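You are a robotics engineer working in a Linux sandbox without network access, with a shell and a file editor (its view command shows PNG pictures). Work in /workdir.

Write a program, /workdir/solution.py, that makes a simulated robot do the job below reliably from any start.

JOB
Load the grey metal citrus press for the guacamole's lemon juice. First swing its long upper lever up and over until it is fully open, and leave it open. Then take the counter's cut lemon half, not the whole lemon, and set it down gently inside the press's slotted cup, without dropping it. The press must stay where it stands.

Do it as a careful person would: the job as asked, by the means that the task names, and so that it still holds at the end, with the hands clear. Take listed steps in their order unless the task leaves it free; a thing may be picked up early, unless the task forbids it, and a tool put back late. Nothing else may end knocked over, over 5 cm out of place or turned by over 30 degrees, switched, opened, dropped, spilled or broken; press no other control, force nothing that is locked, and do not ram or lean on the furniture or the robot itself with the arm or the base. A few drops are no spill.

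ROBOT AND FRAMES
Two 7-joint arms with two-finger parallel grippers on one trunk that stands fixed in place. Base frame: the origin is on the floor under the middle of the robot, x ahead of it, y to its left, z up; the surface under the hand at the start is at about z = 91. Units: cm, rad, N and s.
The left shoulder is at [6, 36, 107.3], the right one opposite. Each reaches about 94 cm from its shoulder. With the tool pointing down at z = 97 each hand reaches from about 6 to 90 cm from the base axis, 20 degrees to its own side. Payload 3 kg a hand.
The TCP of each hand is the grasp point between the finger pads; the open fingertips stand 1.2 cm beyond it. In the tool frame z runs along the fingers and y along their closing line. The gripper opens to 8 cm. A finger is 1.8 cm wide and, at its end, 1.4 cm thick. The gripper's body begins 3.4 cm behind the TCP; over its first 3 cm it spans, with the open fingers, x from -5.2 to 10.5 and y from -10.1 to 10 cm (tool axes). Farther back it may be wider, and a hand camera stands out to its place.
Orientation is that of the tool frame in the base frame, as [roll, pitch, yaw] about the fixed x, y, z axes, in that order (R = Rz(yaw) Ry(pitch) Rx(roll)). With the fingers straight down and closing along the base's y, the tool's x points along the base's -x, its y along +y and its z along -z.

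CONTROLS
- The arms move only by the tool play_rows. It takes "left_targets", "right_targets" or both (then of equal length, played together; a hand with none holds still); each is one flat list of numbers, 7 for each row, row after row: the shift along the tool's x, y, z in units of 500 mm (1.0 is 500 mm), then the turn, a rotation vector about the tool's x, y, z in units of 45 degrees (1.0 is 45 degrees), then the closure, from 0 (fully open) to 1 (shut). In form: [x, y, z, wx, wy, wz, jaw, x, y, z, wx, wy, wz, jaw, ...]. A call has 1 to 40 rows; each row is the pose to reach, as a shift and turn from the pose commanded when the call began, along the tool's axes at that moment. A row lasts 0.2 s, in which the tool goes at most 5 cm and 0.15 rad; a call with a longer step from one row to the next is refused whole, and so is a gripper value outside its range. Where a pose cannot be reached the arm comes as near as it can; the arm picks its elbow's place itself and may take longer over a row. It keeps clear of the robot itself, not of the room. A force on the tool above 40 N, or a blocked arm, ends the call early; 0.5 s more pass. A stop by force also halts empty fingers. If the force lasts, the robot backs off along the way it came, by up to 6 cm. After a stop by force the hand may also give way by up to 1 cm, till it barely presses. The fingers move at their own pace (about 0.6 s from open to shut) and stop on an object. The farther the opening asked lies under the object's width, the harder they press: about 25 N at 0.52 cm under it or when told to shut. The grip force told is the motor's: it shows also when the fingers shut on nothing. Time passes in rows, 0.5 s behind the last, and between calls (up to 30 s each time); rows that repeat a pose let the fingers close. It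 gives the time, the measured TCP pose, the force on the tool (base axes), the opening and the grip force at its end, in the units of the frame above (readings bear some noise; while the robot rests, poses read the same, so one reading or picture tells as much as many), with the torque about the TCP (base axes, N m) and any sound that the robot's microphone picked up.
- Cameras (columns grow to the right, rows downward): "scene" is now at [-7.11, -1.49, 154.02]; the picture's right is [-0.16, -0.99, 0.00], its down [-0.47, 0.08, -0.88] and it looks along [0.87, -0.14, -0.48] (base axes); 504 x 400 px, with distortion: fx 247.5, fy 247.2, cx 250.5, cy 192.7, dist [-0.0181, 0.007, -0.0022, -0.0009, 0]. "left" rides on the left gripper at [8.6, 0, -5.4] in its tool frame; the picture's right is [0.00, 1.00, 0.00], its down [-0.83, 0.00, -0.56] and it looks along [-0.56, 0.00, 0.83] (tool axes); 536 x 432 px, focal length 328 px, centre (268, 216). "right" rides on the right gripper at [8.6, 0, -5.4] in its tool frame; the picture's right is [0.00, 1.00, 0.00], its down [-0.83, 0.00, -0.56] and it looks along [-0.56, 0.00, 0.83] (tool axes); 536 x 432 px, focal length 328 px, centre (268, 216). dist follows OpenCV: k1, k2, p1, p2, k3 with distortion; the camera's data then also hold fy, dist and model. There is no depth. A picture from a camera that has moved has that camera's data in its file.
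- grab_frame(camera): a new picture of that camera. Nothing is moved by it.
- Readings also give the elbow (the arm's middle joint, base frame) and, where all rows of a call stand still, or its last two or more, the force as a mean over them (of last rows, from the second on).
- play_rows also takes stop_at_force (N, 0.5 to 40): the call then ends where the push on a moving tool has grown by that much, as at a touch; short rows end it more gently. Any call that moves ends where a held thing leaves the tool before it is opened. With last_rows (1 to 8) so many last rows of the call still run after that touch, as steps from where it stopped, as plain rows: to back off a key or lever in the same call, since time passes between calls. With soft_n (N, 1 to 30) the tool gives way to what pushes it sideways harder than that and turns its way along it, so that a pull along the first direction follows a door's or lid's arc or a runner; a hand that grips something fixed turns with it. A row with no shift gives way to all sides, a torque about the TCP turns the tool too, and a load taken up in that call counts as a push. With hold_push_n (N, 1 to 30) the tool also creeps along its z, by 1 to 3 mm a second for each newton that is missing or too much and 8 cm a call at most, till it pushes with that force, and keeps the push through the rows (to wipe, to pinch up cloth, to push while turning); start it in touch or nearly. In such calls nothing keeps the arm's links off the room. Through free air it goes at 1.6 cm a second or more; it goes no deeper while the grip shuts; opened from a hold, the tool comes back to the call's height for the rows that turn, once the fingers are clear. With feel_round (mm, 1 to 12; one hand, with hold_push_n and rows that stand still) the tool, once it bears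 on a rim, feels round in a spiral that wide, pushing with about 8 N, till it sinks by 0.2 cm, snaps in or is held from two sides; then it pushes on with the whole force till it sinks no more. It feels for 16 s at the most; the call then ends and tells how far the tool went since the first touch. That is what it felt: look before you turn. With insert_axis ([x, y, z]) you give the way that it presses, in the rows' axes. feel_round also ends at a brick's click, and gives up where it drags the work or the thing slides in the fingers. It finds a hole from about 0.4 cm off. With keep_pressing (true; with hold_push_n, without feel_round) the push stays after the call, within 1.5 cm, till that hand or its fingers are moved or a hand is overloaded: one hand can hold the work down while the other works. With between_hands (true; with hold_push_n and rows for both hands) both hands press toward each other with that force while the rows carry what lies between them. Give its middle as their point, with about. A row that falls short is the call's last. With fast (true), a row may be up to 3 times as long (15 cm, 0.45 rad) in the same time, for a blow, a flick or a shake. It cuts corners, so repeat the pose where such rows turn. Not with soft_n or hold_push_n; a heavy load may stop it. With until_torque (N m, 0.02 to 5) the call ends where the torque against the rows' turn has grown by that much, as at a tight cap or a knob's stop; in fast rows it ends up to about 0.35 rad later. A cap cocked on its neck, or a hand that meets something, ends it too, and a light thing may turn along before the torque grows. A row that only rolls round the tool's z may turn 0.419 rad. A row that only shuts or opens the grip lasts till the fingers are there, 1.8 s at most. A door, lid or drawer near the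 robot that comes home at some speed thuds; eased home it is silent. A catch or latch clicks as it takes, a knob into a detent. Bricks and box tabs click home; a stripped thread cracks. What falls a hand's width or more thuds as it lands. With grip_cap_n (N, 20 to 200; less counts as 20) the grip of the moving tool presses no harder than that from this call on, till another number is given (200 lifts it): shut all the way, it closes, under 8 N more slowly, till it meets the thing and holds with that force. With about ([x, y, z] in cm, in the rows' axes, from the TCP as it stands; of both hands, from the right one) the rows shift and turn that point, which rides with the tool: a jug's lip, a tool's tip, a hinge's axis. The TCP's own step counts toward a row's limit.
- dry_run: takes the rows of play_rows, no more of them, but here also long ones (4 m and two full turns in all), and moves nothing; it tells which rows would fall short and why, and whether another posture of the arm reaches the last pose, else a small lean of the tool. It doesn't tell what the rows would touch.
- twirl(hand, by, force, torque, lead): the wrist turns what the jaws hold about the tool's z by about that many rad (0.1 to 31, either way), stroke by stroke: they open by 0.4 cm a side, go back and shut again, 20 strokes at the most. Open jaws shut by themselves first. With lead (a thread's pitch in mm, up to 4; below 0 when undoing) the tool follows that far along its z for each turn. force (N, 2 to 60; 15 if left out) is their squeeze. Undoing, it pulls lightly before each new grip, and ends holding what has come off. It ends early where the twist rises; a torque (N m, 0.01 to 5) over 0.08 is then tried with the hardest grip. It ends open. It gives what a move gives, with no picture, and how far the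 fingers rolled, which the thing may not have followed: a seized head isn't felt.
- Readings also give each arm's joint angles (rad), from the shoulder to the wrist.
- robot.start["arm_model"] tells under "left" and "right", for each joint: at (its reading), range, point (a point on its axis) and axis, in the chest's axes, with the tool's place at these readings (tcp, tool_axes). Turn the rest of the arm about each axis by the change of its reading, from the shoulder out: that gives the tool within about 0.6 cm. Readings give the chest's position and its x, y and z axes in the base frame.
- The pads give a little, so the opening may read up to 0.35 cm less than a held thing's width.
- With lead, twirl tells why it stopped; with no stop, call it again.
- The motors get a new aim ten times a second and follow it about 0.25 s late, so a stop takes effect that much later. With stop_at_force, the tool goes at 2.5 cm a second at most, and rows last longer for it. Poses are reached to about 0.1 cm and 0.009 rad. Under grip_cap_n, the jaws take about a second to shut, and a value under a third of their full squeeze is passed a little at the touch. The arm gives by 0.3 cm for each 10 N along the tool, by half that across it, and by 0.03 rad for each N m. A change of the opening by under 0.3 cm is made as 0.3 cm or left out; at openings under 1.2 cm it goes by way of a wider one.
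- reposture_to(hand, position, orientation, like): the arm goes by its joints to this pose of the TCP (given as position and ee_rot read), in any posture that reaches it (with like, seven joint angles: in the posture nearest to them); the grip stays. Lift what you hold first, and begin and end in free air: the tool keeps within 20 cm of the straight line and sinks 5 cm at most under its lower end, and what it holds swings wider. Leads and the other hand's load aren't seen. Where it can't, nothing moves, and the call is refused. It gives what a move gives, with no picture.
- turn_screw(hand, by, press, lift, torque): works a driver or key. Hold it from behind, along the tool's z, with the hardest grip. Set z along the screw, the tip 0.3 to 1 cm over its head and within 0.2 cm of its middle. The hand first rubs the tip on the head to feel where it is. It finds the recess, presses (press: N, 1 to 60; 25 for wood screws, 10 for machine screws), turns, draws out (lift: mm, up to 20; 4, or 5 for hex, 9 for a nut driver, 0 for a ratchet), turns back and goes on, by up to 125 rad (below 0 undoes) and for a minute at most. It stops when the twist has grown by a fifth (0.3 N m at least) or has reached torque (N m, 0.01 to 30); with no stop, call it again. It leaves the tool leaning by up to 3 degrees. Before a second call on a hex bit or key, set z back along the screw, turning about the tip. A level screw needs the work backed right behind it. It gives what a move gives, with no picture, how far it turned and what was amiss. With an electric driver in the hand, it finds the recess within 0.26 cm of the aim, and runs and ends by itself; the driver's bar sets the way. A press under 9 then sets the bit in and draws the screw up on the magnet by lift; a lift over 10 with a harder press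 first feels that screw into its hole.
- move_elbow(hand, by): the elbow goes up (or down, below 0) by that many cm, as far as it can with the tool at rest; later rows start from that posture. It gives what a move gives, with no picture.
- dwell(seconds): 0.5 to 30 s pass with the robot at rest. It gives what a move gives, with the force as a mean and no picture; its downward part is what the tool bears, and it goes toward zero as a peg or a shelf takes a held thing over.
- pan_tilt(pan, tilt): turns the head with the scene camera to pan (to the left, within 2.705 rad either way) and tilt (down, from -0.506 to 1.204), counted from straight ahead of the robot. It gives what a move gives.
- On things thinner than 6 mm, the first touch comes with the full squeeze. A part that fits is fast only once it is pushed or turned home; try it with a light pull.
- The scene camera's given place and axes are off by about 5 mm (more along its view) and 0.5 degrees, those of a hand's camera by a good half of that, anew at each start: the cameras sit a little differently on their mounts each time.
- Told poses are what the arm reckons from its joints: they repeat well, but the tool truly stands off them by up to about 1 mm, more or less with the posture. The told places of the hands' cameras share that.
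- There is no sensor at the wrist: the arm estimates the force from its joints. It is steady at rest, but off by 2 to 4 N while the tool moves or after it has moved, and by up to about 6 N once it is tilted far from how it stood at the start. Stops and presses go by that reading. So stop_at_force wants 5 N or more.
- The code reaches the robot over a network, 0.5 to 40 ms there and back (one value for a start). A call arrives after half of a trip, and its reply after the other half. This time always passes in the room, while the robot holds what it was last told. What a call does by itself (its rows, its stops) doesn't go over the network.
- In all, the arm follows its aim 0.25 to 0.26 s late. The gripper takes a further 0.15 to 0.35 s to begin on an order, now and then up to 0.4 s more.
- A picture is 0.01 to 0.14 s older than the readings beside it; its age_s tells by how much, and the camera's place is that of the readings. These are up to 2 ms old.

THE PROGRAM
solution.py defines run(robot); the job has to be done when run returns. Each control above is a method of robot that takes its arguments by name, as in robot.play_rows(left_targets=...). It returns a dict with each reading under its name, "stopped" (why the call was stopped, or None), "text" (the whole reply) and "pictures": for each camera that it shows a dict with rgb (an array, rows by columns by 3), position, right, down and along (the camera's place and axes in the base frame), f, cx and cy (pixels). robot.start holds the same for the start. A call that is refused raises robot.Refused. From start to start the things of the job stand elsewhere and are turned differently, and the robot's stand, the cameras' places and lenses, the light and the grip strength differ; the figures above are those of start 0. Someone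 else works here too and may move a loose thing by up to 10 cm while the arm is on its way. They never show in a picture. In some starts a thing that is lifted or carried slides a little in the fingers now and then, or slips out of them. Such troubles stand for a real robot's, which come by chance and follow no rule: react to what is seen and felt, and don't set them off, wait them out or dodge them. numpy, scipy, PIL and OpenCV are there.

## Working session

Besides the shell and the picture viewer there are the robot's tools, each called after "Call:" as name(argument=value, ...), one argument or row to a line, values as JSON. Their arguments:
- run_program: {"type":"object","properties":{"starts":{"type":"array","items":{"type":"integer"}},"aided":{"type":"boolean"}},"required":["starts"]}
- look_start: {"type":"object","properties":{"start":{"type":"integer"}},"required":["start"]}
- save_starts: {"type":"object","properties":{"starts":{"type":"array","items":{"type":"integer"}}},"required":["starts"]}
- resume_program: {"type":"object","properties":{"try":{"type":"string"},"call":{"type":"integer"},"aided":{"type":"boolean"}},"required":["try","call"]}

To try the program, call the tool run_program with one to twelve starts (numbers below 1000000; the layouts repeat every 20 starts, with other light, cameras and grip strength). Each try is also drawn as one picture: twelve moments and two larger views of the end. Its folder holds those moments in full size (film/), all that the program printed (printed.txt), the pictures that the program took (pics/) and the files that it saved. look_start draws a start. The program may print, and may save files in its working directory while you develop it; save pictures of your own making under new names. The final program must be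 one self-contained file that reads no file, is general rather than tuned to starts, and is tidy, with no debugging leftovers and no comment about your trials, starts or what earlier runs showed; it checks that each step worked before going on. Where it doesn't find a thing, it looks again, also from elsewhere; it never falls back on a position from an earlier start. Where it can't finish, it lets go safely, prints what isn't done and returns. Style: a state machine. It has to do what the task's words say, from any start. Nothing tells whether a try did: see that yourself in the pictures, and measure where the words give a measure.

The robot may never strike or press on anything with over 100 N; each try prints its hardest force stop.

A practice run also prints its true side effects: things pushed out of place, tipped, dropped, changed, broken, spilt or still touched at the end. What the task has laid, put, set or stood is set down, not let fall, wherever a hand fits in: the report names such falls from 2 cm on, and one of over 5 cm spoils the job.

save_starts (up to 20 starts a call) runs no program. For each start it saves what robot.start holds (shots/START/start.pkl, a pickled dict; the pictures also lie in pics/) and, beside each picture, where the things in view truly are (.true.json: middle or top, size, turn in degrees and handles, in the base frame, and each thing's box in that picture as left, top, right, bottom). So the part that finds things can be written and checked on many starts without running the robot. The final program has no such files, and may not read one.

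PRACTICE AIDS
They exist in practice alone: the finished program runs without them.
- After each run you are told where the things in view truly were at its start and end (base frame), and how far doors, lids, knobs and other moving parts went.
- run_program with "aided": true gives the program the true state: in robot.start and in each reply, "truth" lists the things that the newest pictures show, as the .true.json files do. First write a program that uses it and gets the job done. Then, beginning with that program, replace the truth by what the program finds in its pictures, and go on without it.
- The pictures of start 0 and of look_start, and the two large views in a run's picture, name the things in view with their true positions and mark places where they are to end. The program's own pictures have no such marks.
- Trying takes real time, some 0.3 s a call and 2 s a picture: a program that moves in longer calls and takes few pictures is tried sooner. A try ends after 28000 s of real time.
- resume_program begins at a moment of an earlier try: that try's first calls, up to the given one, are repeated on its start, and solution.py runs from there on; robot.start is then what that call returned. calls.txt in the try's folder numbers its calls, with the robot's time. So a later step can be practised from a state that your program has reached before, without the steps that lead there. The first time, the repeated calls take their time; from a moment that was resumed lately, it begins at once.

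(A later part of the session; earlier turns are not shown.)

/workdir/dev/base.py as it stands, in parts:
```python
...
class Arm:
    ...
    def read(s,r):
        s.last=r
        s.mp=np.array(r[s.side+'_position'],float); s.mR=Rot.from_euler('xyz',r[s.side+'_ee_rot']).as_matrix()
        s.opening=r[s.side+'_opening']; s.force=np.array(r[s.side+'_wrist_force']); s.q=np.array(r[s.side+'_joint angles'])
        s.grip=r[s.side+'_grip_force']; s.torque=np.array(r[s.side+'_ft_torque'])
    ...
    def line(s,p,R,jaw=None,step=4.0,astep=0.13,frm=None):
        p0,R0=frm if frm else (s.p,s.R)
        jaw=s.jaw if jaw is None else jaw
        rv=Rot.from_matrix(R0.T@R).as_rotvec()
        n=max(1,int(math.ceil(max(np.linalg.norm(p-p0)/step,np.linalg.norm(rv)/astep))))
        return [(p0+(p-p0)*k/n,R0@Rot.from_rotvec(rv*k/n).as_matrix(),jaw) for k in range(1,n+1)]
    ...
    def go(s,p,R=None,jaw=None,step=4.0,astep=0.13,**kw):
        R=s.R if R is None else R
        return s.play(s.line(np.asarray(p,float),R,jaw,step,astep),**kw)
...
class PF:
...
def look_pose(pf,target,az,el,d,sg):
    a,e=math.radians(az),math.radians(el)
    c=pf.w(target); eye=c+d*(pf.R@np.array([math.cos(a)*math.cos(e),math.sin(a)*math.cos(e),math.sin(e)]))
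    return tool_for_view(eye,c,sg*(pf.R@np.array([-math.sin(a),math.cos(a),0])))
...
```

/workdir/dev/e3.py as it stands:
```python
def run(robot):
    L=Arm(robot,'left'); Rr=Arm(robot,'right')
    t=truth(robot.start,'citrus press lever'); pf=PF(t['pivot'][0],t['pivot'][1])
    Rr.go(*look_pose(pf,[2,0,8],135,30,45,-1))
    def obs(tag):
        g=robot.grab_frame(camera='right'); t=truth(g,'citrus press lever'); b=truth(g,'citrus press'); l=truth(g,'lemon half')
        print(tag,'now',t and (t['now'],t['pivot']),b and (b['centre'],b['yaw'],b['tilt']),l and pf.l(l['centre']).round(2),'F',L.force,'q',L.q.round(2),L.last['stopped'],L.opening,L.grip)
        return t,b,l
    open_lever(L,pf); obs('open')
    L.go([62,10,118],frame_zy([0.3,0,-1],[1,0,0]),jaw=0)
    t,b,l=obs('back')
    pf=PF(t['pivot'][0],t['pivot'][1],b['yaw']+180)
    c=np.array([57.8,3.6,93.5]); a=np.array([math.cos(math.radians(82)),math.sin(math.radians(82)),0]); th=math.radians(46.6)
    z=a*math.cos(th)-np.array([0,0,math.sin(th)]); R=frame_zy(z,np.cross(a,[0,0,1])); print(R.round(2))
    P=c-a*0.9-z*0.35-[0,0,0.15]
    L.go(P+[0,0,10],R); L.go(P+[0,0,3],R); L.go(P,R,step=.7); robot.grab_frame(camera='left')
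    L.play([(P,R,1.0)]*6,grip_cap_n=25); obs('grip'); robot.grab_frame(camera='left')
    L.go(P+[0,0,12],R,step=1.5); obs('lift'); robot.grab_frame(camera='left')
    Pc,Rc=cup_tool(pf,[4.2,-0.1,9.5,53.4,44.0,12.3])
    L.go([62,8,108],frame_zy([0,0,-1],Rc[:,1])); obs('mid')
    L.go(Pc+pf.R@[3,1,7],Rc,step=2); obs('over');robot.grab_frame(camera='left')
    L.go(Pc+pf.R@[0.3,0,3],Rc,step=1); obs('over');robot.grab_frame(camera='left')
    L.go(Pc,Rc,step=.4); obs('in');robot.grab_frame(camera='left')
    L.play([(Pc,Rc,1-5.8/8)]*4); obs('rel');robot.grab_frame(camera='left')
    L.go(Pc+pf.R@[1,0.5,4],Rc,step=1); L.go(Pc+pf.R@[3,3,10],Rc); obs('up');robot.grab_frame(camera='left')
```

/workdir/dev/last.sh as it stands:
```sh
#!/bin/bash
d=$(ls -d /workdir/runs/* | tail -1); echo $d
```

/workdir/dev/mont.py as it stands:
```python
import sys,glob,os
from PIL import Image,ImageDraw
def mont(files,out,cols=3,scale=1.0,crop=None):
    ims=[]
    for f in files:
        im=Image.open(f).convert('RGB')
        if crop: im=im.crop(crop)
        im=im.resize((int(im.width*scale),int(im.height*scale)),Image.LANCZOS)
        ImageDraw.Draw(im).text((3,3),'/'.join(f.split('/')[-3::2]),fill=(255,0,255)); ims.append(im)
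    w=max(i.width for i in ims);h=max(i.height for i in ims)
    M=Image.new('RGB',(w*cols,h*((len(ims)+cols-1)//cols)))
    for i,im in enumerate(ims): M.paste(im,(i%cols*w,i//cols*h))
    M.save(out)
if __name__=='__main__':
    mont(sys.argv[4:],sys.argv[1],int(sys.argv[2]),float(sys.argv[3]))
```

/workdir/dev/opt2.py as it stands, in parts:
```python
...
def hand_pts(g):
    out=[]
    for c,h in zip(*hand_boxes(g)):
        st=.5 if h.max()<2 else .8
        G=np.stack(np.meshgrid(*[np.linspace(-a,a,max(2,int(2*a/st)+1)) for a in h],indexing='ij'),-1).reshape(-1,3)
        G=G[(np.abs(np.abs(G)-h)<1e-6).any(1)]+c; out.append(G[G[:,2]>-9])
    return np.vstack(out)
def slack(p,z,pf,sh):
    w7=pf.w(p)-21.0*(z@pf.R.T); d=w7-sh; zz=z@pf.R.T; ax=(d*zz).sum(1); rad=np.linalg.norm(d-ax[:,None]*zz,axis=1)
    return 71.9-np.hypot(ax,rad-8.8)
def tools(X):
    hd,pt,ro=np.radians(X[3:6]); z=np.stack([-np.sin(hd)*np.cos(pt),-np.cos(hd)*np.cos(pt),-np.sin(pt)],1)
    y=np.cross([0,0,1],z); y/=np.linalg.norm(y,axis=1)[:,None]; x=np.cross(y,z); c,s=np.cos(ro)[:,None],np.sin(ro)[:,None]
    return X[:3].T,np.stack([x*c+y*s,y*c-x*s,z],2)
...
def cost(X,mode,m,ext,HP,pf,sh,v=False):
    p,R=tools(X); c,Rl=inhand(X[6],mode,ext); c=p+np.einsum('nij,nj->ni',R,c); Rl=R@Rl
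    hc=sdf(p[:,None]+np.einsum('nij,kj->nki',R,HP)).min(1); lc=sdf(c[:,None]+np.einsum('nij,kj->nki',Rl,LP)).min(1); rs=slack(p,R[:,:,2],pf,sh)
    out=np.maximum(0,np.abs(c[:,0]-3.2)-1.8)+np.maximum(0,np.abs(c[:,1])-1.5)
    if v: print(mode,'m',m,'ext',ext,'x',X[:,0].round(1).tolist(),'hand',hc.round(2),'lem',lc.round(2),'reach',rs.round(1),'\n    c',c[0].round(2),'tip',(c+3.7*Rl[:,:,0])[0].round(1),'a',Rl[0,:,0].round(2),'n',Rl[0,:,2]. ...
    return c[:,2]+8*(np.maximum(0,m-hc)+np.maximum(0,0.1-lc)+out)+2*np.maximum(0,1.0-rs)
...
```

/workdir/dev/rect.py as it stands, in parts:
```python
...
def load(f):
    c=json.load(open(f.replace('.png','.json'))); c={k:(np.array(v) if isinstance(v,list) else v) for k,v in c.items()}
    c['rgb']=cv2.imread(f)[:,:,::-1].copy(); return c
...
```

```bash
cd /workdir && d=$(dev/last.sh); head -8 $d/printed.txt; G=($(ls $d/pics/*_left.png)); F=($(ls $d/pics/*_right.png)); python3 dev/mont.py pics/a.png 4 0.9 ${G[@]:2:7} ${F[@]: -4:1}
```

```text
SHORT (array([0.96, 1.67, 1.67]), 0.129) ['left hand out of reach, approached as far as the arm can: row 5 (row 5: the arm would meet the other arm; short by 0.3 cm and 0.017 rad)', "left joints allow a turn about the tool's z of: [1.396, -0.524]"]
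SHORT (array([ 5.  , -0.37, -0.41]), 0.13) ['left hand out of reach, approached as far as the arm can: row 1 (row 1: the arm would meet the other arm; short by 0.6 cm and 0.017 rad)', "left joints allow a turn about the tool's z of: [1.396, -0.524]"]
open now (6.1, [80.0, -6.2, 100.2]) None [-1.26 24.27  1.6 ] F [-1.  -0.1 -0.8] q [ 0.61  0.69 -0.07  1.3  -1.13  0.06 -2.28] None 3.17 0.3
SHORT (array([ 13.25, -24.91,  -5.14]), 2.386) ['left hand out of reach, approached as far as the arm can: row 1 (row 1: the arm would meet the other arm; short by 1.5 cm and 0.122 rad)', "left joints allow a turn about the tool's z of: [1.396, -0.524]"]
back now (-0.0, [80.0, -6.2, 100.2]) None [-1.26 24.27  1.6 ] F [-0.9  0.3 -0.5] q [ 0.61  0.69 -0.07  1.29 -1.13  0.06 -2.28] None 7.97 0.0
Traceback (most recent call last):
  File "/workdir/dev/mont.py", line 15, in <module>
    mont(sys.argv[4:],sys.argv[1],int(sys.argv[2]),float(sys.argv[3]))
    ~~~~^^^^^^^^^^^^^^^^^^^^^^^^^^^^^^^^^^^^^^^^^^^^^^^^^^^^^^^^^^^^^^
  File "/workdir/dev/mont.py", line 10, in mont
    w=max(i.width for i in ims);h=max(i.height for i in ims)
ValueError: max() iterable argument is empty
```

View /workdir/pics/a.png

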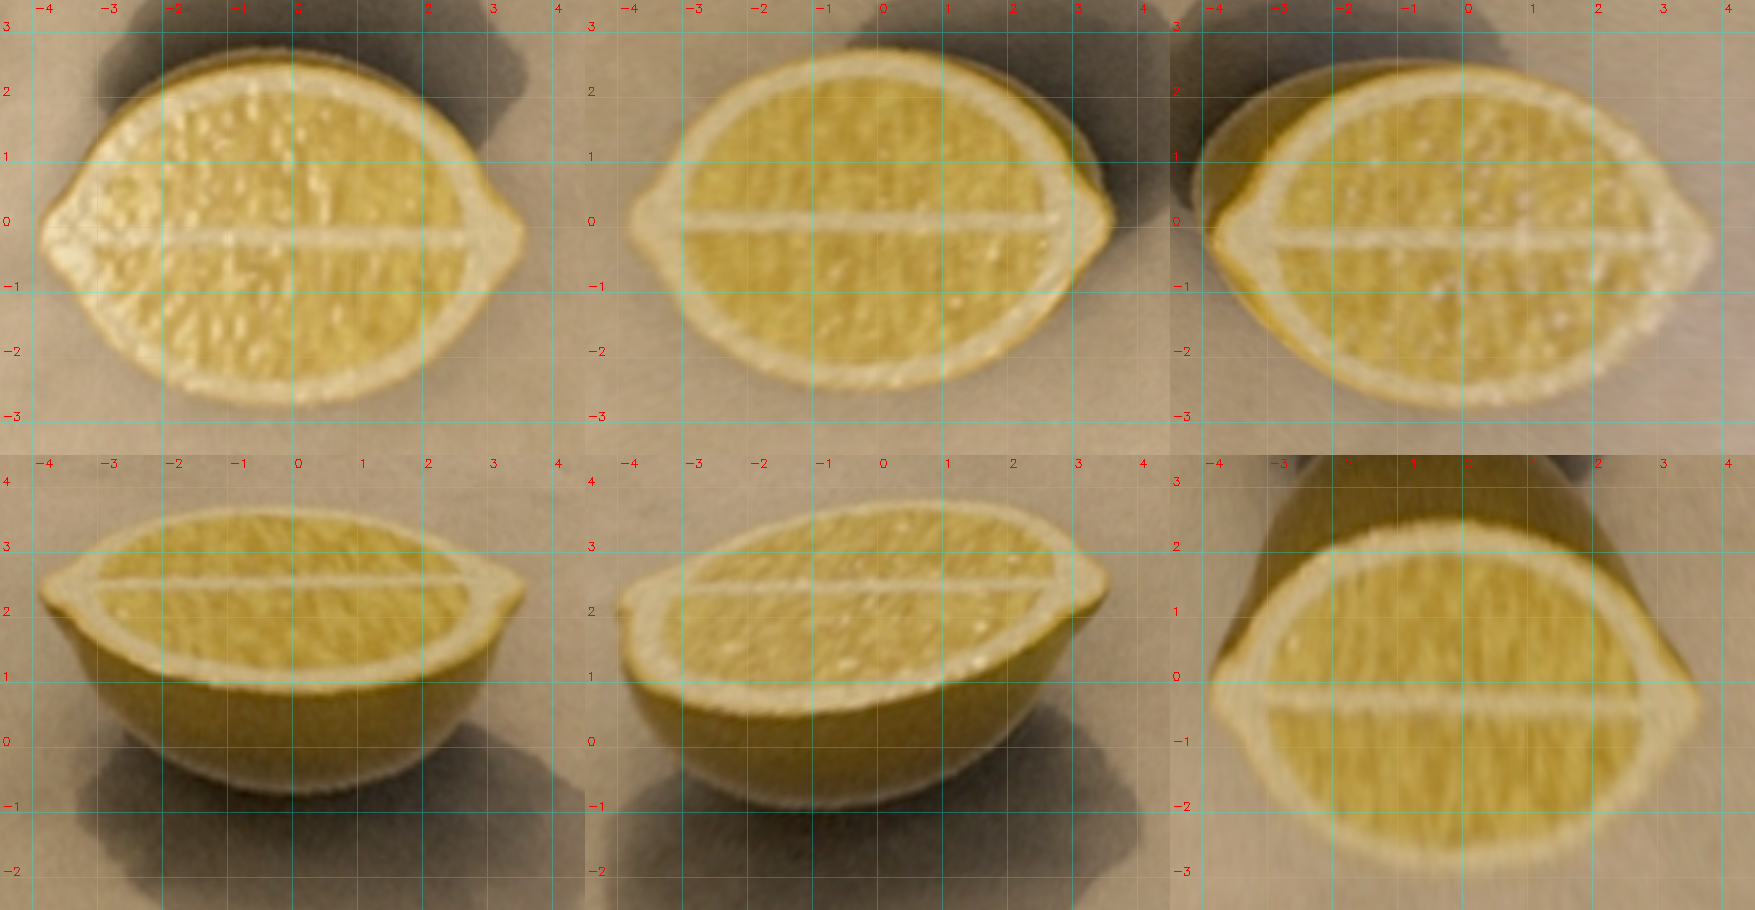

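```bash
cd /workdir && python3 - <<'E'
s=open('dev/e3.py').read()
s=s.replace("Rr.go(*look_pose(pf,[2,0,8],135,30,45,-1))","Rr.go(*look_pose(pf,[2,0,8],150,25,58,-1))")
s=s.replace("pf=PF(t['pivot'][0],t['pivot'][1],b['yaw']+180)","pf=PF(t['pivot'][0],t['pivot'][1],math.degrees(math.atan2(t['axis'][1],t['axis'][0]))-90); print(t['axis'])")
open('dev/e3.py','w').write(s)
E
cat dev/base.py dev/e3.py > solution.py
```

```text
(no output)
```

Call:
run_program(
  starts=[0],
  aided=true,
)

```text
start 0: the program ran to its end; ended at 53 s after 39 calls; force stops 0; side effects: none; picture: runs/009_start0/film.png
truly, at the start (base frame, cm): citrus press lever middle [82.4, -1.6, 99.4], turned to 143.0 degrees (shut 143.0, open 0.0); lemon half middle [57.8, 3.7, 92.6]; peeled avocado half middle [71.9, -23.5, 95.0]; peeled avocado half middle [67.4, -26.4, 92.9]; green chilli piece middle [73.3, -28.6, 95.4]; tomato piece middle [74.0, -29.0, 96.0]; tomato piece middle [73.7, -27.6, 95.4]; tomato piece middle [74.5, -26.2, 95.5]; tomato piece middle [73.3, -30.1, 95.4]; peeled avocado half middle [70.8, -19.7, 92.9]; green chilli piece middle [74.6, -30.7, 96.0]; tomato piece middle [75.6, -29.8, 96.3]; tomato piece middle [75.4, -27.7, 95.8]; avocado chunk middle [71.7, -27.9, 93.7]; tomato piece middle [76.6, -28.4, 96.2]; tomato piece middle [76.0, -31.3, 96.5]
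truly, at the end (base frame, cm): citrus press lever middle [78.3, -9.5, 104.0], turned to -0.0 degrees (shut 143.0, open 0.0); lemon half middle [80.1, -4.2, 96.5]; citrus press cup top [81.3, -3.7, 93.6], turned -118.0 degrees; slotted strainer middle [82.3, -2.3, 96.2], turned -118.0 degrees; citrus press middle [84.2, 1.8, 96.0], turned -118.0 degrees; tablespoon middle [82.6, -21.5, 97.2], turned 169.0 degrees; peeled avocado half middle [77.2, -19.9, 92.9]; tomato piece middle [79.1, -22.3, 95.3]; tomato piece middle [76.9, -22.7, 95.3]; peeled avocado half middle [70.8, -19.7, 92.9]; avocado chunk middle [81.9, -22.5, 93.2]; tomato piece middle [78.8, -24.2, 95.5]; avocado chunk middle [78.9, -23.4, 93.7]; tomato piece middle [77.3, -24.3, 95.2]; peeled avocado half middle [71.9, -23.5, 95.0]; tomato piece middle [75.9, -24.9, 95.1]
truly, parts that move: citrus press lever turns from 143 (shut) to 0 (open) degrees: 143 at the start, -0 to 143 on the way, -0 at the end; pepper mill head turns from 0 (shut) to 360 (open) degrees: 0 at the start, 0 to 0 on the way, 0 at the end
open now (-0.0, [80.0, -6.2, 100.2]) None [-1.26 24.27  1.6 ] F [-2.1 -0.9 -1.4] q [ 0.73  0.55 -0.19  1.47 -1.36  0.04 -2.12] None 3.17 0.1
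back now (-0.0, [80.0, -6.2, 100.2]) ([84.2, 1.8, 96.0], -118.0, 0) [-1.26 24.27  1.6 ] F [-0.1 -1.3 -0.2] q [ 0.66  0.01 -0.2   1.85 -0.14  1.02 -1.05] None 7.97 0.2
[-0.88, 0.47, 0.0]
[[ 0.1   0.99  0.1 ]
 [ 0.72 -0.14  0.68]
 [ 0.69 -0.   -0.73]]
grip now (-0.0, [80.0, -6.2, 100.2]) ([84.2, 1.8, 96.0], -118.0, 0) [-1.81 24.2   1.6 ] F [-0.3  0.9  4.8] q [ 0.89  0.62 -0.17  1.57 -0.52  1.45 -0.78] None 3.87 24.4
lift now (-0.0, [80.0, -6.2, 100.2]) ([84.2, 1.8, 96.0], -118.0, 0) [-1.73 24.25 13.3 ] F [ 0.3 -0.5 -1.6] q [ 0.9   0.5  -0.17  1.47 -0.53  1.65 -0.89] None 3.84 23.6
mid now (-0.0, [80.0, -6.2, 100.2]) ([84.2, 1.8, 96.0], -118.0, 0) [ 4.05 22.57 15.3 ] F [ 0.1 -1.2 -1.3] q [ 0.59  0.23 -0.14  1.74  0.03  1.17 -1.13] None 3.84 23.1
over now (-0.0, [80.0, -6.2, 100.2]) ([84.2, 1.8, 96.0], -118.0, 0) [ 6.17  0.12 15.4 ] F [-1.2 -2.  -1.6] q [ 0.27  0.88  0.08  0.9   0.74  1.08 -1.6 ] None 3.84 24.1
over now (-0.0, [80.0, -6.2, 100.2]) ([84.2, 1.8, 96.0], -118.0, 0) [ 3.51 -0.84 11.4 ] F [-0.3 -0.2  0.3] q [ 0.3   0.93  0.09  0.92  0.75  1.   -1.62] None 3.84 23.8
in now (-0.0, [80.0, -6.2, 100.2]) ([84.2, 1.8, 96.0], -118.0, 0) [ 3.2 -0.9  8.4] F [ 0.1 -1.7  2.1] q [ 0.3   0.96  0.11  0.95  0.76  0.95 -1.66] None 3.84 24.2
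rel now (-0.0, [80.0, -6.2, 100.2]) ([84.2, 1.8, 96.0], -118.0, 0) [1.81 0.85 5.5 ] F [ 0.1 -1.7  2.5] q [ 0.3   0.96  0.11  0.95  0.76  0.95 -1.66] None 5.82 0.0
up now (-0.0, [80.0, -6.2, 100.2]) ([84.2, 1.8, 96.0], -118.0, 0) [1.81 0.85 5.5 ] F [ 0.2 -1.6  0.8] q [ 0.28  0.76  0.05  1.05  0.78  1.08 -1.62] None 5.82 0.1
```

```bash
cd /workdir && rm -f pics/a.png; d=$(dev/last.sh); head -8 $d/printed.txt; G=($(ls $d/pics/*_left.png)); F=($(ls $d/pics/*_right.png)); python3 dev/mont.py pics/a.png 4 0.9 ${G[@]:2:7} ${F[@]: -3:1}
```

```text
open now (-0.0, [80.0, -6.2, 100.2]) None [-1.26 24.27  1.6 ] F [-2.1 -0.9 -1.4] q [ 0.73  0.55 -0.19  1.47 -1.36  0.04 -2.12] None 3.17 0.1
back now (-0.0, [80.0, -6.2, 100.2]) ([84.2, 1.8, 96.0], -118.0, 0) [-1.26 24.27  1.6 ] F [-0.1 -1.3 -0.2] q [ 0.66  0.01 -0.2   1.85 -0.14  1.02 -1.05] None 7.97 0.2
[-0.88, 0.47, 0.0]
[[ 0.1   0.99  0.1 ]
 [ 0.72 -0.14  0.68]
 [ 0.69 -0.   -0.73]]
grip now (-0.0, [80.0, -6.2, 100.2]) ([84.2, 1.8, 96.0], -118.0, 0) [-1.81 24.2   1.6 ] F [-0.3  0.9  4.8] q [ 0.89  0.62 -0.17  1.57 -0.52  1.45 -0.78] None 3.87 24.4
lift now (-0.0, [80.0, -6.2, 100.2]) ([84.2, 1.8, 96.0], -118.0, 0) [-1.73 24.25 13.3 ] F [ 0.3 -0.5 -1.6] q [ 0.9   0.5  -0.17  1.47 -0.53  1.65 -0.89] None 3.84 23.6
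```

View /workdir/pics/a.png

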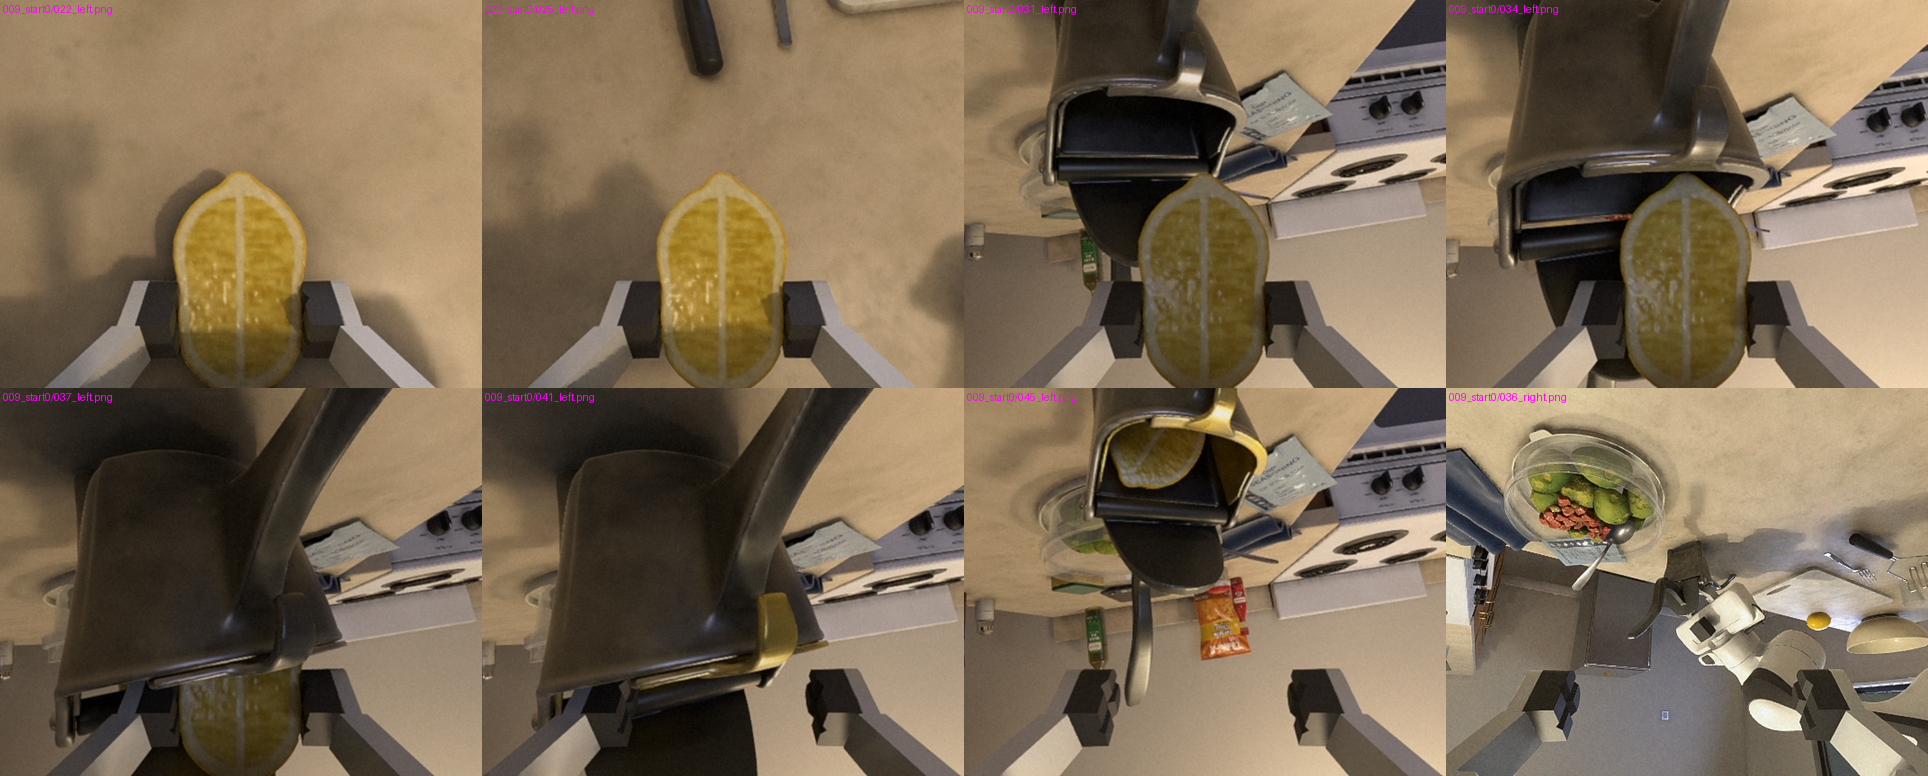

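```bash
cd /workdir && cat > dev/opt3.py <<'E'
from opt2 import *
import opt2
def inhand(th,mode,ext):
    th=np.radians(th); O=np.zeros_like(th); a=np.stack([np.sin(th),O,np.cos(th)],1)
    n=np.stack([np.cos(th)*np.sign(th),O,-np.abs(np.sin(th))],1); c=np.array([0,0,.35])+a*ext+n*0.25
    return c,np.stack([a,np.cross(n,a),n],2)
opt2.inhand=inhand
if __name__=='__main__':
  sh=np.array([6,36,107.3])
  for y,g,m,ext,thb in [(-11.2,5.3,.3,1.5,(35,70)),(-11.2,5.3,.15,1.5,(35,70)),(-11.2,4.2,.3,1.5,(35,70)),(-11.2,4.8,.3,2.2,(35,70)),(-1.2,5.3,.3,1.5,(35,70)),(-11.2,5.3,.3,1.5,(55,70)),(-11.2,5.3,.3,1.5,(25,35))]:
    pf=PF(80,y);HP=hand_pts(g); print('y',y,'g',g)
    a=('B',m,ext,HP,pf,sh)
    r=de(cost,[(1,6),(-3,3),(6,12),(0,100),(15,85),(-90,90),thb],args=a,popsize=10,maxiter=250,seed=1,polish=False,tol=1e-4,vectorized=True,updating='deferred',recombination=.9)
    cost(r.x[:,None],*a,True)
E
cd dev && time python3 opt3.py
```

```text
y -11.2 g 5.3
B m 0.3 ext 1.5 x [3.9, -0.6, 9.2, 49.9, 45.7, 18.2, 35.0] hand [0.3] lem [0.11] reach [1.] 
    c [ 3.9  -0.99  7.44] tip [ 3.8 -1.9  3.9] a [-0.02 -0.25 -0.97] n [ 0.9   0.42 -0.13] toolx [ 0.72  0.2  -0.66] y [ 0.44 -0.87  0.22]
y -11.2 g 5.3
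B m 0.15 ext 1.5 x [3.7, -0.5, 9.0, 45.2, 51.0, 22.2, 35.0] hand [0.15] lem [0.1] reach [1.] 
    c [ 3.92 -0.84  7.22] tip [ 4.2 -1.7  3.6] a [ 0.08 -0.23 -0.97] n [ 0.89  0.45 -0.03] toolx [ 0.78  0.24 -0.58] y [ 0.44 -0.86  0.24]
y -11.2 g 4.2
B m 0.3 ext 1.5 x [3.9, -0.1, 9.0, 44.9, 52.9, 25.2, 35.0] hand [0.3] lem [0.11] reach [1.] 
    c [ 4.17 -0.53  7.27] tip [ 4.6 -1.4  3.7] a [ 0.12 -0.23 -0.97] n [0.91 0.42 0.01] toolx [ 0.81  0.21 -0.55] y [ 0.4  -0.88  0.26]
y -11.2 g 4.8
B m 0.3 ext 2.2 x [3.9, 0.3, 9.3, 51.4, 49.7, 14.7, 35.0] hand [0.3] lem [0.1] reach [1.] 
    c [ 3.98 -0.11  6.86] tip [ 4.  -0.8  3.2] a [ 0.01 -0.18 -0.98] n [ 0.89  0.45 -0.08] toolx [ 0.73  0.26 -0.63] y [ 0.45 -0.88  0.16]
y -1.2 g 5.3
B m 0.3 ext 1.5 x [3.6, -0.8, 9.0, 60.7, 54.3, 23.9, 35.0] hand [0.3] lem [0.13] reach [1.1] 
    c [ 3.76 -1.15  7.28] tip [ 4.  -2.   3.7] a [ 0.07 -0.23 -0.97] n [0.98 0.17 0.03] toolx [ 0.85  0.01 -0.53] y [ 0.16 -0.96  0.24]
y -11.2 g 5.3
B m 0.3 ext 1.5 x [4.1, 0.1, 9.4, 58.9, 36.1, 8.5, 55.0] hand [0.3] lem [0.35] reach [1.] 
    c [ 4.15 -0.04  7.7 ] tip [ 4.4 -0.4  4. ] a [ 0.07 -0.1  -0.99] n [0.9  0.44 0.02] toolx [ 0.58  0.17 -0.8 ] y [ 0.44 -0.89  0.12]
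y -11.2 g 5.3
B m 0.3 ext 1.5 x [3.9, -0.6, 9.2, 49.9, 45.7, 18.2, 33.3] hand [0.3] lem [0.12] reach [1.] 
    c [ 3.86 -1.01  7.44] tip [ 3.7 -2.   3.9] a [-0.05 -0.27 -0.96] n [ 0.9   0.41 -0.16] toolx [ 0.72  0.2  -0.66] y [ 0.44 -0.87  0.22]
real	0m16.691s
user	0m15.429s
sys	0m1.093s
```

```bash
cd /workdir/dev && cat > opt4.py <<'E'
from opt3 import *
sh=np.array([6,36,107.3]); pf=PF(80,-11.2)
def cost2(X,th,ext,m,g,v=False):
    X=np.vstack([X,np.full(X.shape[1],th)])
    p,R=tools(X); c,Rl=inhand(X[6],'B',ext); c=p+np.einsum('nij,nj->ni',R,c); Rl=R@Rl
    HP=HPS[g]
    hc=sdf(p[:,None]+np.einsum('nij,kj->nki',R,HP)).min(1); lc=sdf(c[:,None]+np.einsum('nij,kj->nki',Rl,LP)).min(1); rs=slack(p,R[:,:,2],pf,sh)
    lc2=sdf(c[:,None]+[0,0,.6]+np.einsum('nij,kj->nki',Rl,LP)).min(1)
    if v: print(th,ext,m,g,'x',X[:6,0].round(2).tolist(),'hand',hc.round(2),'lem',lc.round(2),lc2.round(2),'reach',rs.round(1),'\n    c',c[0].round(2),'tip',(c+3.7*Rl[:,:,0])[0].round(1),'a',Rl[0,:,0].round(2),'n',Rl[0,:,2].round(2),'toolx',R[0,:,0].round(2),'y',R[0,:,1].round(2),flush=True)
    return c[:,2]+0.15*np.abs(c[:,1])+8*(np.maximum(0,m-hc)+np.maximum(0,0.1-lc)+np.maximum(0,0.35-lc2))+2*np.maximum(0,1.5-rs)
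HPS={g:hand_pts(g) for g in (4.0,4.2,5.3,5.5)}
if __name__=='__main__':
  for th,ext,m,g in [(42,1.8,.35,5.3),(46,1.8,.35,5.3),(52,1.8,.35,5.3),(46,1.8,.2,5.3),(46,2.1,.35,5.3)]:
    r=de(cost2,[(1,6),(-3,3),(6,12),(0,100),(15,85),(-90,90)],args=(th,ext,m,g),popsize=15,maxiter=250,seed=1,polish=False,tol=1e-5,vectorized=True,updating='deferred',recombination=.9)
    cost2(r.x[:,None],th,ext,m,g,True)
    X=np.r_[r.x,th][:,None]; p,R=tools(X); c,Rl=inhand(X[6],'B',ext); c=p[0]+R[0]@c[0]; Rl=R[0]@Rl[0]
    for off in [(0.1,0,1),(0.3,0,2),(0.5,0,3),(0.8,0,4.5),(1.0,0,6),(3,1,7)]:
        print('     ',off,sdf(p[0]+off+HPS[4.2]@R[0].T).min().round(2),sdf(p[0]+off+HPS[5.3]@R[0].T).min().round(2),sdf(c+off+LP@Rl.T).min().round(2),end='')
    print()
E
time python3 opt4.py
python3 - <<'E'
import pickle,numpy as np
from scipy.spatial.transform import Rotation as Rot
for s in range(0,20,2):
    st=pickle.load(open(f'/workdir/shots/{s}/start.pkl','rb')); p=st['pictures']['left']; R=Rot.from_euler('xyz',st['left_ee_rot']).as_matrix()
    print(s,((p['position']-st['left_position'])@R).round(2),(p['along']@R).round(3),(p['right']@R).round(3),p['f'],p['cx'],p['cy'],p['rgb'].shape,list(p.keys())[7:],st['chest position'])
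E
```

```text
42 1.8 0.35 5.3 x [4.19, 0.15, 9.46, 53.35, 42.25, 11.57] hand [0.35] lem [0.24] [0.35] reach [1.5] 
    c [ 4.18 -0.2   7.43] tip [ 4.2 -0.8  3.8] a [-0.01 -0.17 -0.98] n [ 0.88  0.47 -0.09] toolx [ 0.65  0.23 -0.73] y [ 0.48 -0.87  0.15]
      (0.1, 0, 1) 0.73 0.5 0.32      (0.3, 0, 2) 0.68 0.45 0.35      (0.5, 0, 3) 0.64 0.41 0.56      (0.8, 0, 4.5) 0.55 0.31 0.98      (1.0, 0, 6) 0.91 0.93 1.0      (3, 1, 7) 3.31 3.28 2.33
46 1.8 0.35 5.3 x [4.17, 0.15, 9.47, 54.83, 39.78, 10.55] hand [0.35] lem [0.24] [0.35] reach [1.5] 
    c [ 4.19 -0.17  7.45] tip [ 4.2 -0.7  3.8] a [ 0.01 -0.15 -0.99] n [ 0.88  0.47 -0.06] toolx [ 0.62  0.21 -0.76] y [ 0.47 -0.87  0.14]
      (0.1, 0, 1) 0.69 0.49 0.33      (0.3, 0, 2) 0.66 0.41 0.35      (0.5, 0, 3) 0.6 0.4 0.54      (0.8, 0, 4.5) 0.5 0.3 0.93      (1.0, 0, 6) 0.98 1.0 1.0      (3, 1, 7) 3.36 3.35 2.34
52 1.8 0.35 5.3 x [4.2, 0.17, 9.48, 57.12, 35.12, 8.84] hand [0.35] lem [0.25] [0.35] reach [1.5] 
    c [ 4.22 -0.11  7.48] tip [ 4.3 -0.6  3.8] a [ 0.02 -0.13 -0.99] n [ 0.89  0.46 -0.04] toolx [ 0.56  0.18 -0.81] y [ 0.46 -0.88  0.13]
      (0.1, 0, 1) 0.71 0.46 0.32      (0.3, 0, 2) 0.64 0.45 0.34      (0.5, 0, 3) 0.59 0.36 0.5      (0.8, 0, 4.5) 0.51 0.34 0.87      (1.0, 0, 6) 1.15 1.17 1.03      (3, 1, 7) 3.52 3.52 2.36
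46 1.8 0.2 5.3 x [4.07, 0.25, 9.28, 55.93, 38.8, 9.3] hand [0.2] lem [0.41] [0.51] reach [1.5] 
    c [ 4.04 -0.06  7.26] tip [ 4.  -0.6  3.6] a [-0.01 -0.15 -0.99] n [ 0.88  0.46 -0.08] toolx [ 0.6   0.21 -0.77] y [ 0.47 -0.87  0.13]
      (0.1, 0, 1) 0.63 0.4 0.49      (0.3, 0, 2) 0.57 0.35 0.5      (0.5, 0, 3) 0.55 0.3 0.66      (0.8, 0, 4.5) 0.46 0.2 1.02      (1.0, 0, 6) 0.89 0.9 0.89      (3, 1, 7) 3.28 3.29 2.15
46 2.1 0.35 5.3 x [4.19, 0.16, 9.48, 55.84, 37.91, 9.85] hand [0.35] lem [0.24] [0.35] reach [1.5] 
    c [ 4.14 -0.23  7.17] tip [ 4.  -0.8  3.5] a [-0.02 -0.17 -0.99] n [ 0.88  0.46 -0.1 ] toolx [ 0.6   0.2  -0.78] y [ 0.47 -0.87  0.13]
      (0.1, 0, 1) 0.7 0.48 0.34      (0.3, 0, 2) 0.67 0.43 0.35      (0.5, 0, 3) 0.61 0.39 0.5      (0.8, 0, 4.5) 0.51 0.33 0.93      (1.0, 0, 6) 1.07 1.08 1.01      (3, 1, 7) 3.44 3.43 2.06
0 [ 8.65 -0.04 -5.61] [-0.564  0.001  0.826] [ 0.001  1.    -0.   ] 328.1 268.0 216.0 (432, 536, 3) ['age_s', 'rgb'] [-0.01, -0.01, 107.3]
2 [ 8.61 -0.05 -5.61] [-0.563  0.001  0.826] [-0.001  1.    -0.001] 328.1 268.0 216.0 (432, 536, 3) ['age_s', 'rgb'] [-0.01, -0.01, 107.29]
4 [ 8.59 -0.07 -5.62] [-0.563 -0.     0.827] [-0.001  1.    -0.   ] 328.1 268.0 216.0 (432, 536, 3) ['age_s', 'rgb'] [0.01, -0.03, 107.29]
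6 [ 8.6  -0.06 -5.62] [-0.563 -0.001  0.826] [-0.     1.     0.001] 328.1 268.0 216.0 (432, 536, 3) ['age_s', 'rgb'] [0.0, -0.01, 107.3]
8 [ 8.59 -0.05 -5.63] [-0.561  0.001  0.828] [-0.001  1.    -0.002] 328.1 268.0 216.0 (432, 536, 3) ['age_s', 'rgb'] [0.01, 0.0, 107.29]
10 [ 8.63 -0.07 -5.6 ] [-0.561 -0.     0.828] [-0.001  1.    -0.   ] 328.1 268.0 216.0 (432, 536, 3) ['age_s', 'rgb'] [0.0, -0.0, 107.3]
12 [ 8.56 -0.04 -5.61] [-0.563  0.     0.827] [ 0.  1. -0.] 328.1 268.0 216.0 (432, 536, 3) ['age_s', 'rgb'] [0.01, 0.01, 107.31]
14 [ 8.61 -0.08 -5.62] [-0.562 -0.003  0.827] [-0.001  1.     0.003] 328.1 268.0 216.0 (432, 536, 3) ['age_s', 'rgb'] [0.01, -0.01, 107.3]
16 [ 8.61 -0.05 -5.61] [-0.562 -0.     0.827] [0.001 1.    0.001] 328.1 268.0 216.0 (432, 536, 3) ['age_s', 'rgb'] [0.01, -0.0, 107.29]
18 [ 8.63 -0.03 -5.62] [-0.562 -0.     0.827] [-0.001  1.    -0.001] 328.1 268.0 216.0 (432, 536, 3) ['age_s', 'rgb'] [0.01, -0.01, 107.32]
real	0m34.473s
user	0m31.838s
sys	0m2.375s
```

```bash
cd /workdir && cat > dev/t4.py <<'E'
import pickle,numpy as np,cv2
from scipy.spatial.transform import Rotation as Rot
rows=[]
for side in('left','right'):
  ims=[]
  for s in range(0,20,3):
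    st=pickle.load(open(f'/workdir/shots/{s}/start.pkl','rb')); p=st['pictures'][side]; R=Rot.from_euler('xyz',st[side+'_ee_rot']).as_matrix()
    if side=='right': print(s,((p['position']-st[side+'_position'])@R).round(2))
    im=np.hstack([p['rgb'][300:420,50:150],p['rgb'][300:420,386:486]]).copy()
    im=cv2.resize(im,None,fx=1.4,fy=1.4,interpolation=cv2.INTER_CUBIC)
    for y in(18,): cv2.line(im,(0,y),(im.shape[1],y),(255,0,0),1)
    for x in(123,152): cv2.line(im,(x,0),(x,im.shape[0]),(255,0,0),1)
    ims.append(im)
  rows.append(np.hstack(ims))
cv2.imwrite('pics/a.png',np.vstack(rows)[:,:,::-1])
E
python3 dev/t4.py
```

```text
0 [ 8.71  0.02 -5.41]
3 [ 8.68 -0.01 -5.43]
6 [ 8.66 -0.02 -5.41]
9 [ 8.67 -0.04 -5.39]
12 [ 8.67 -0.04 -5.38]
15 [ 8.59 -0.04 -5.24]
18 [ 8.68 -0.03 -5.42]
```

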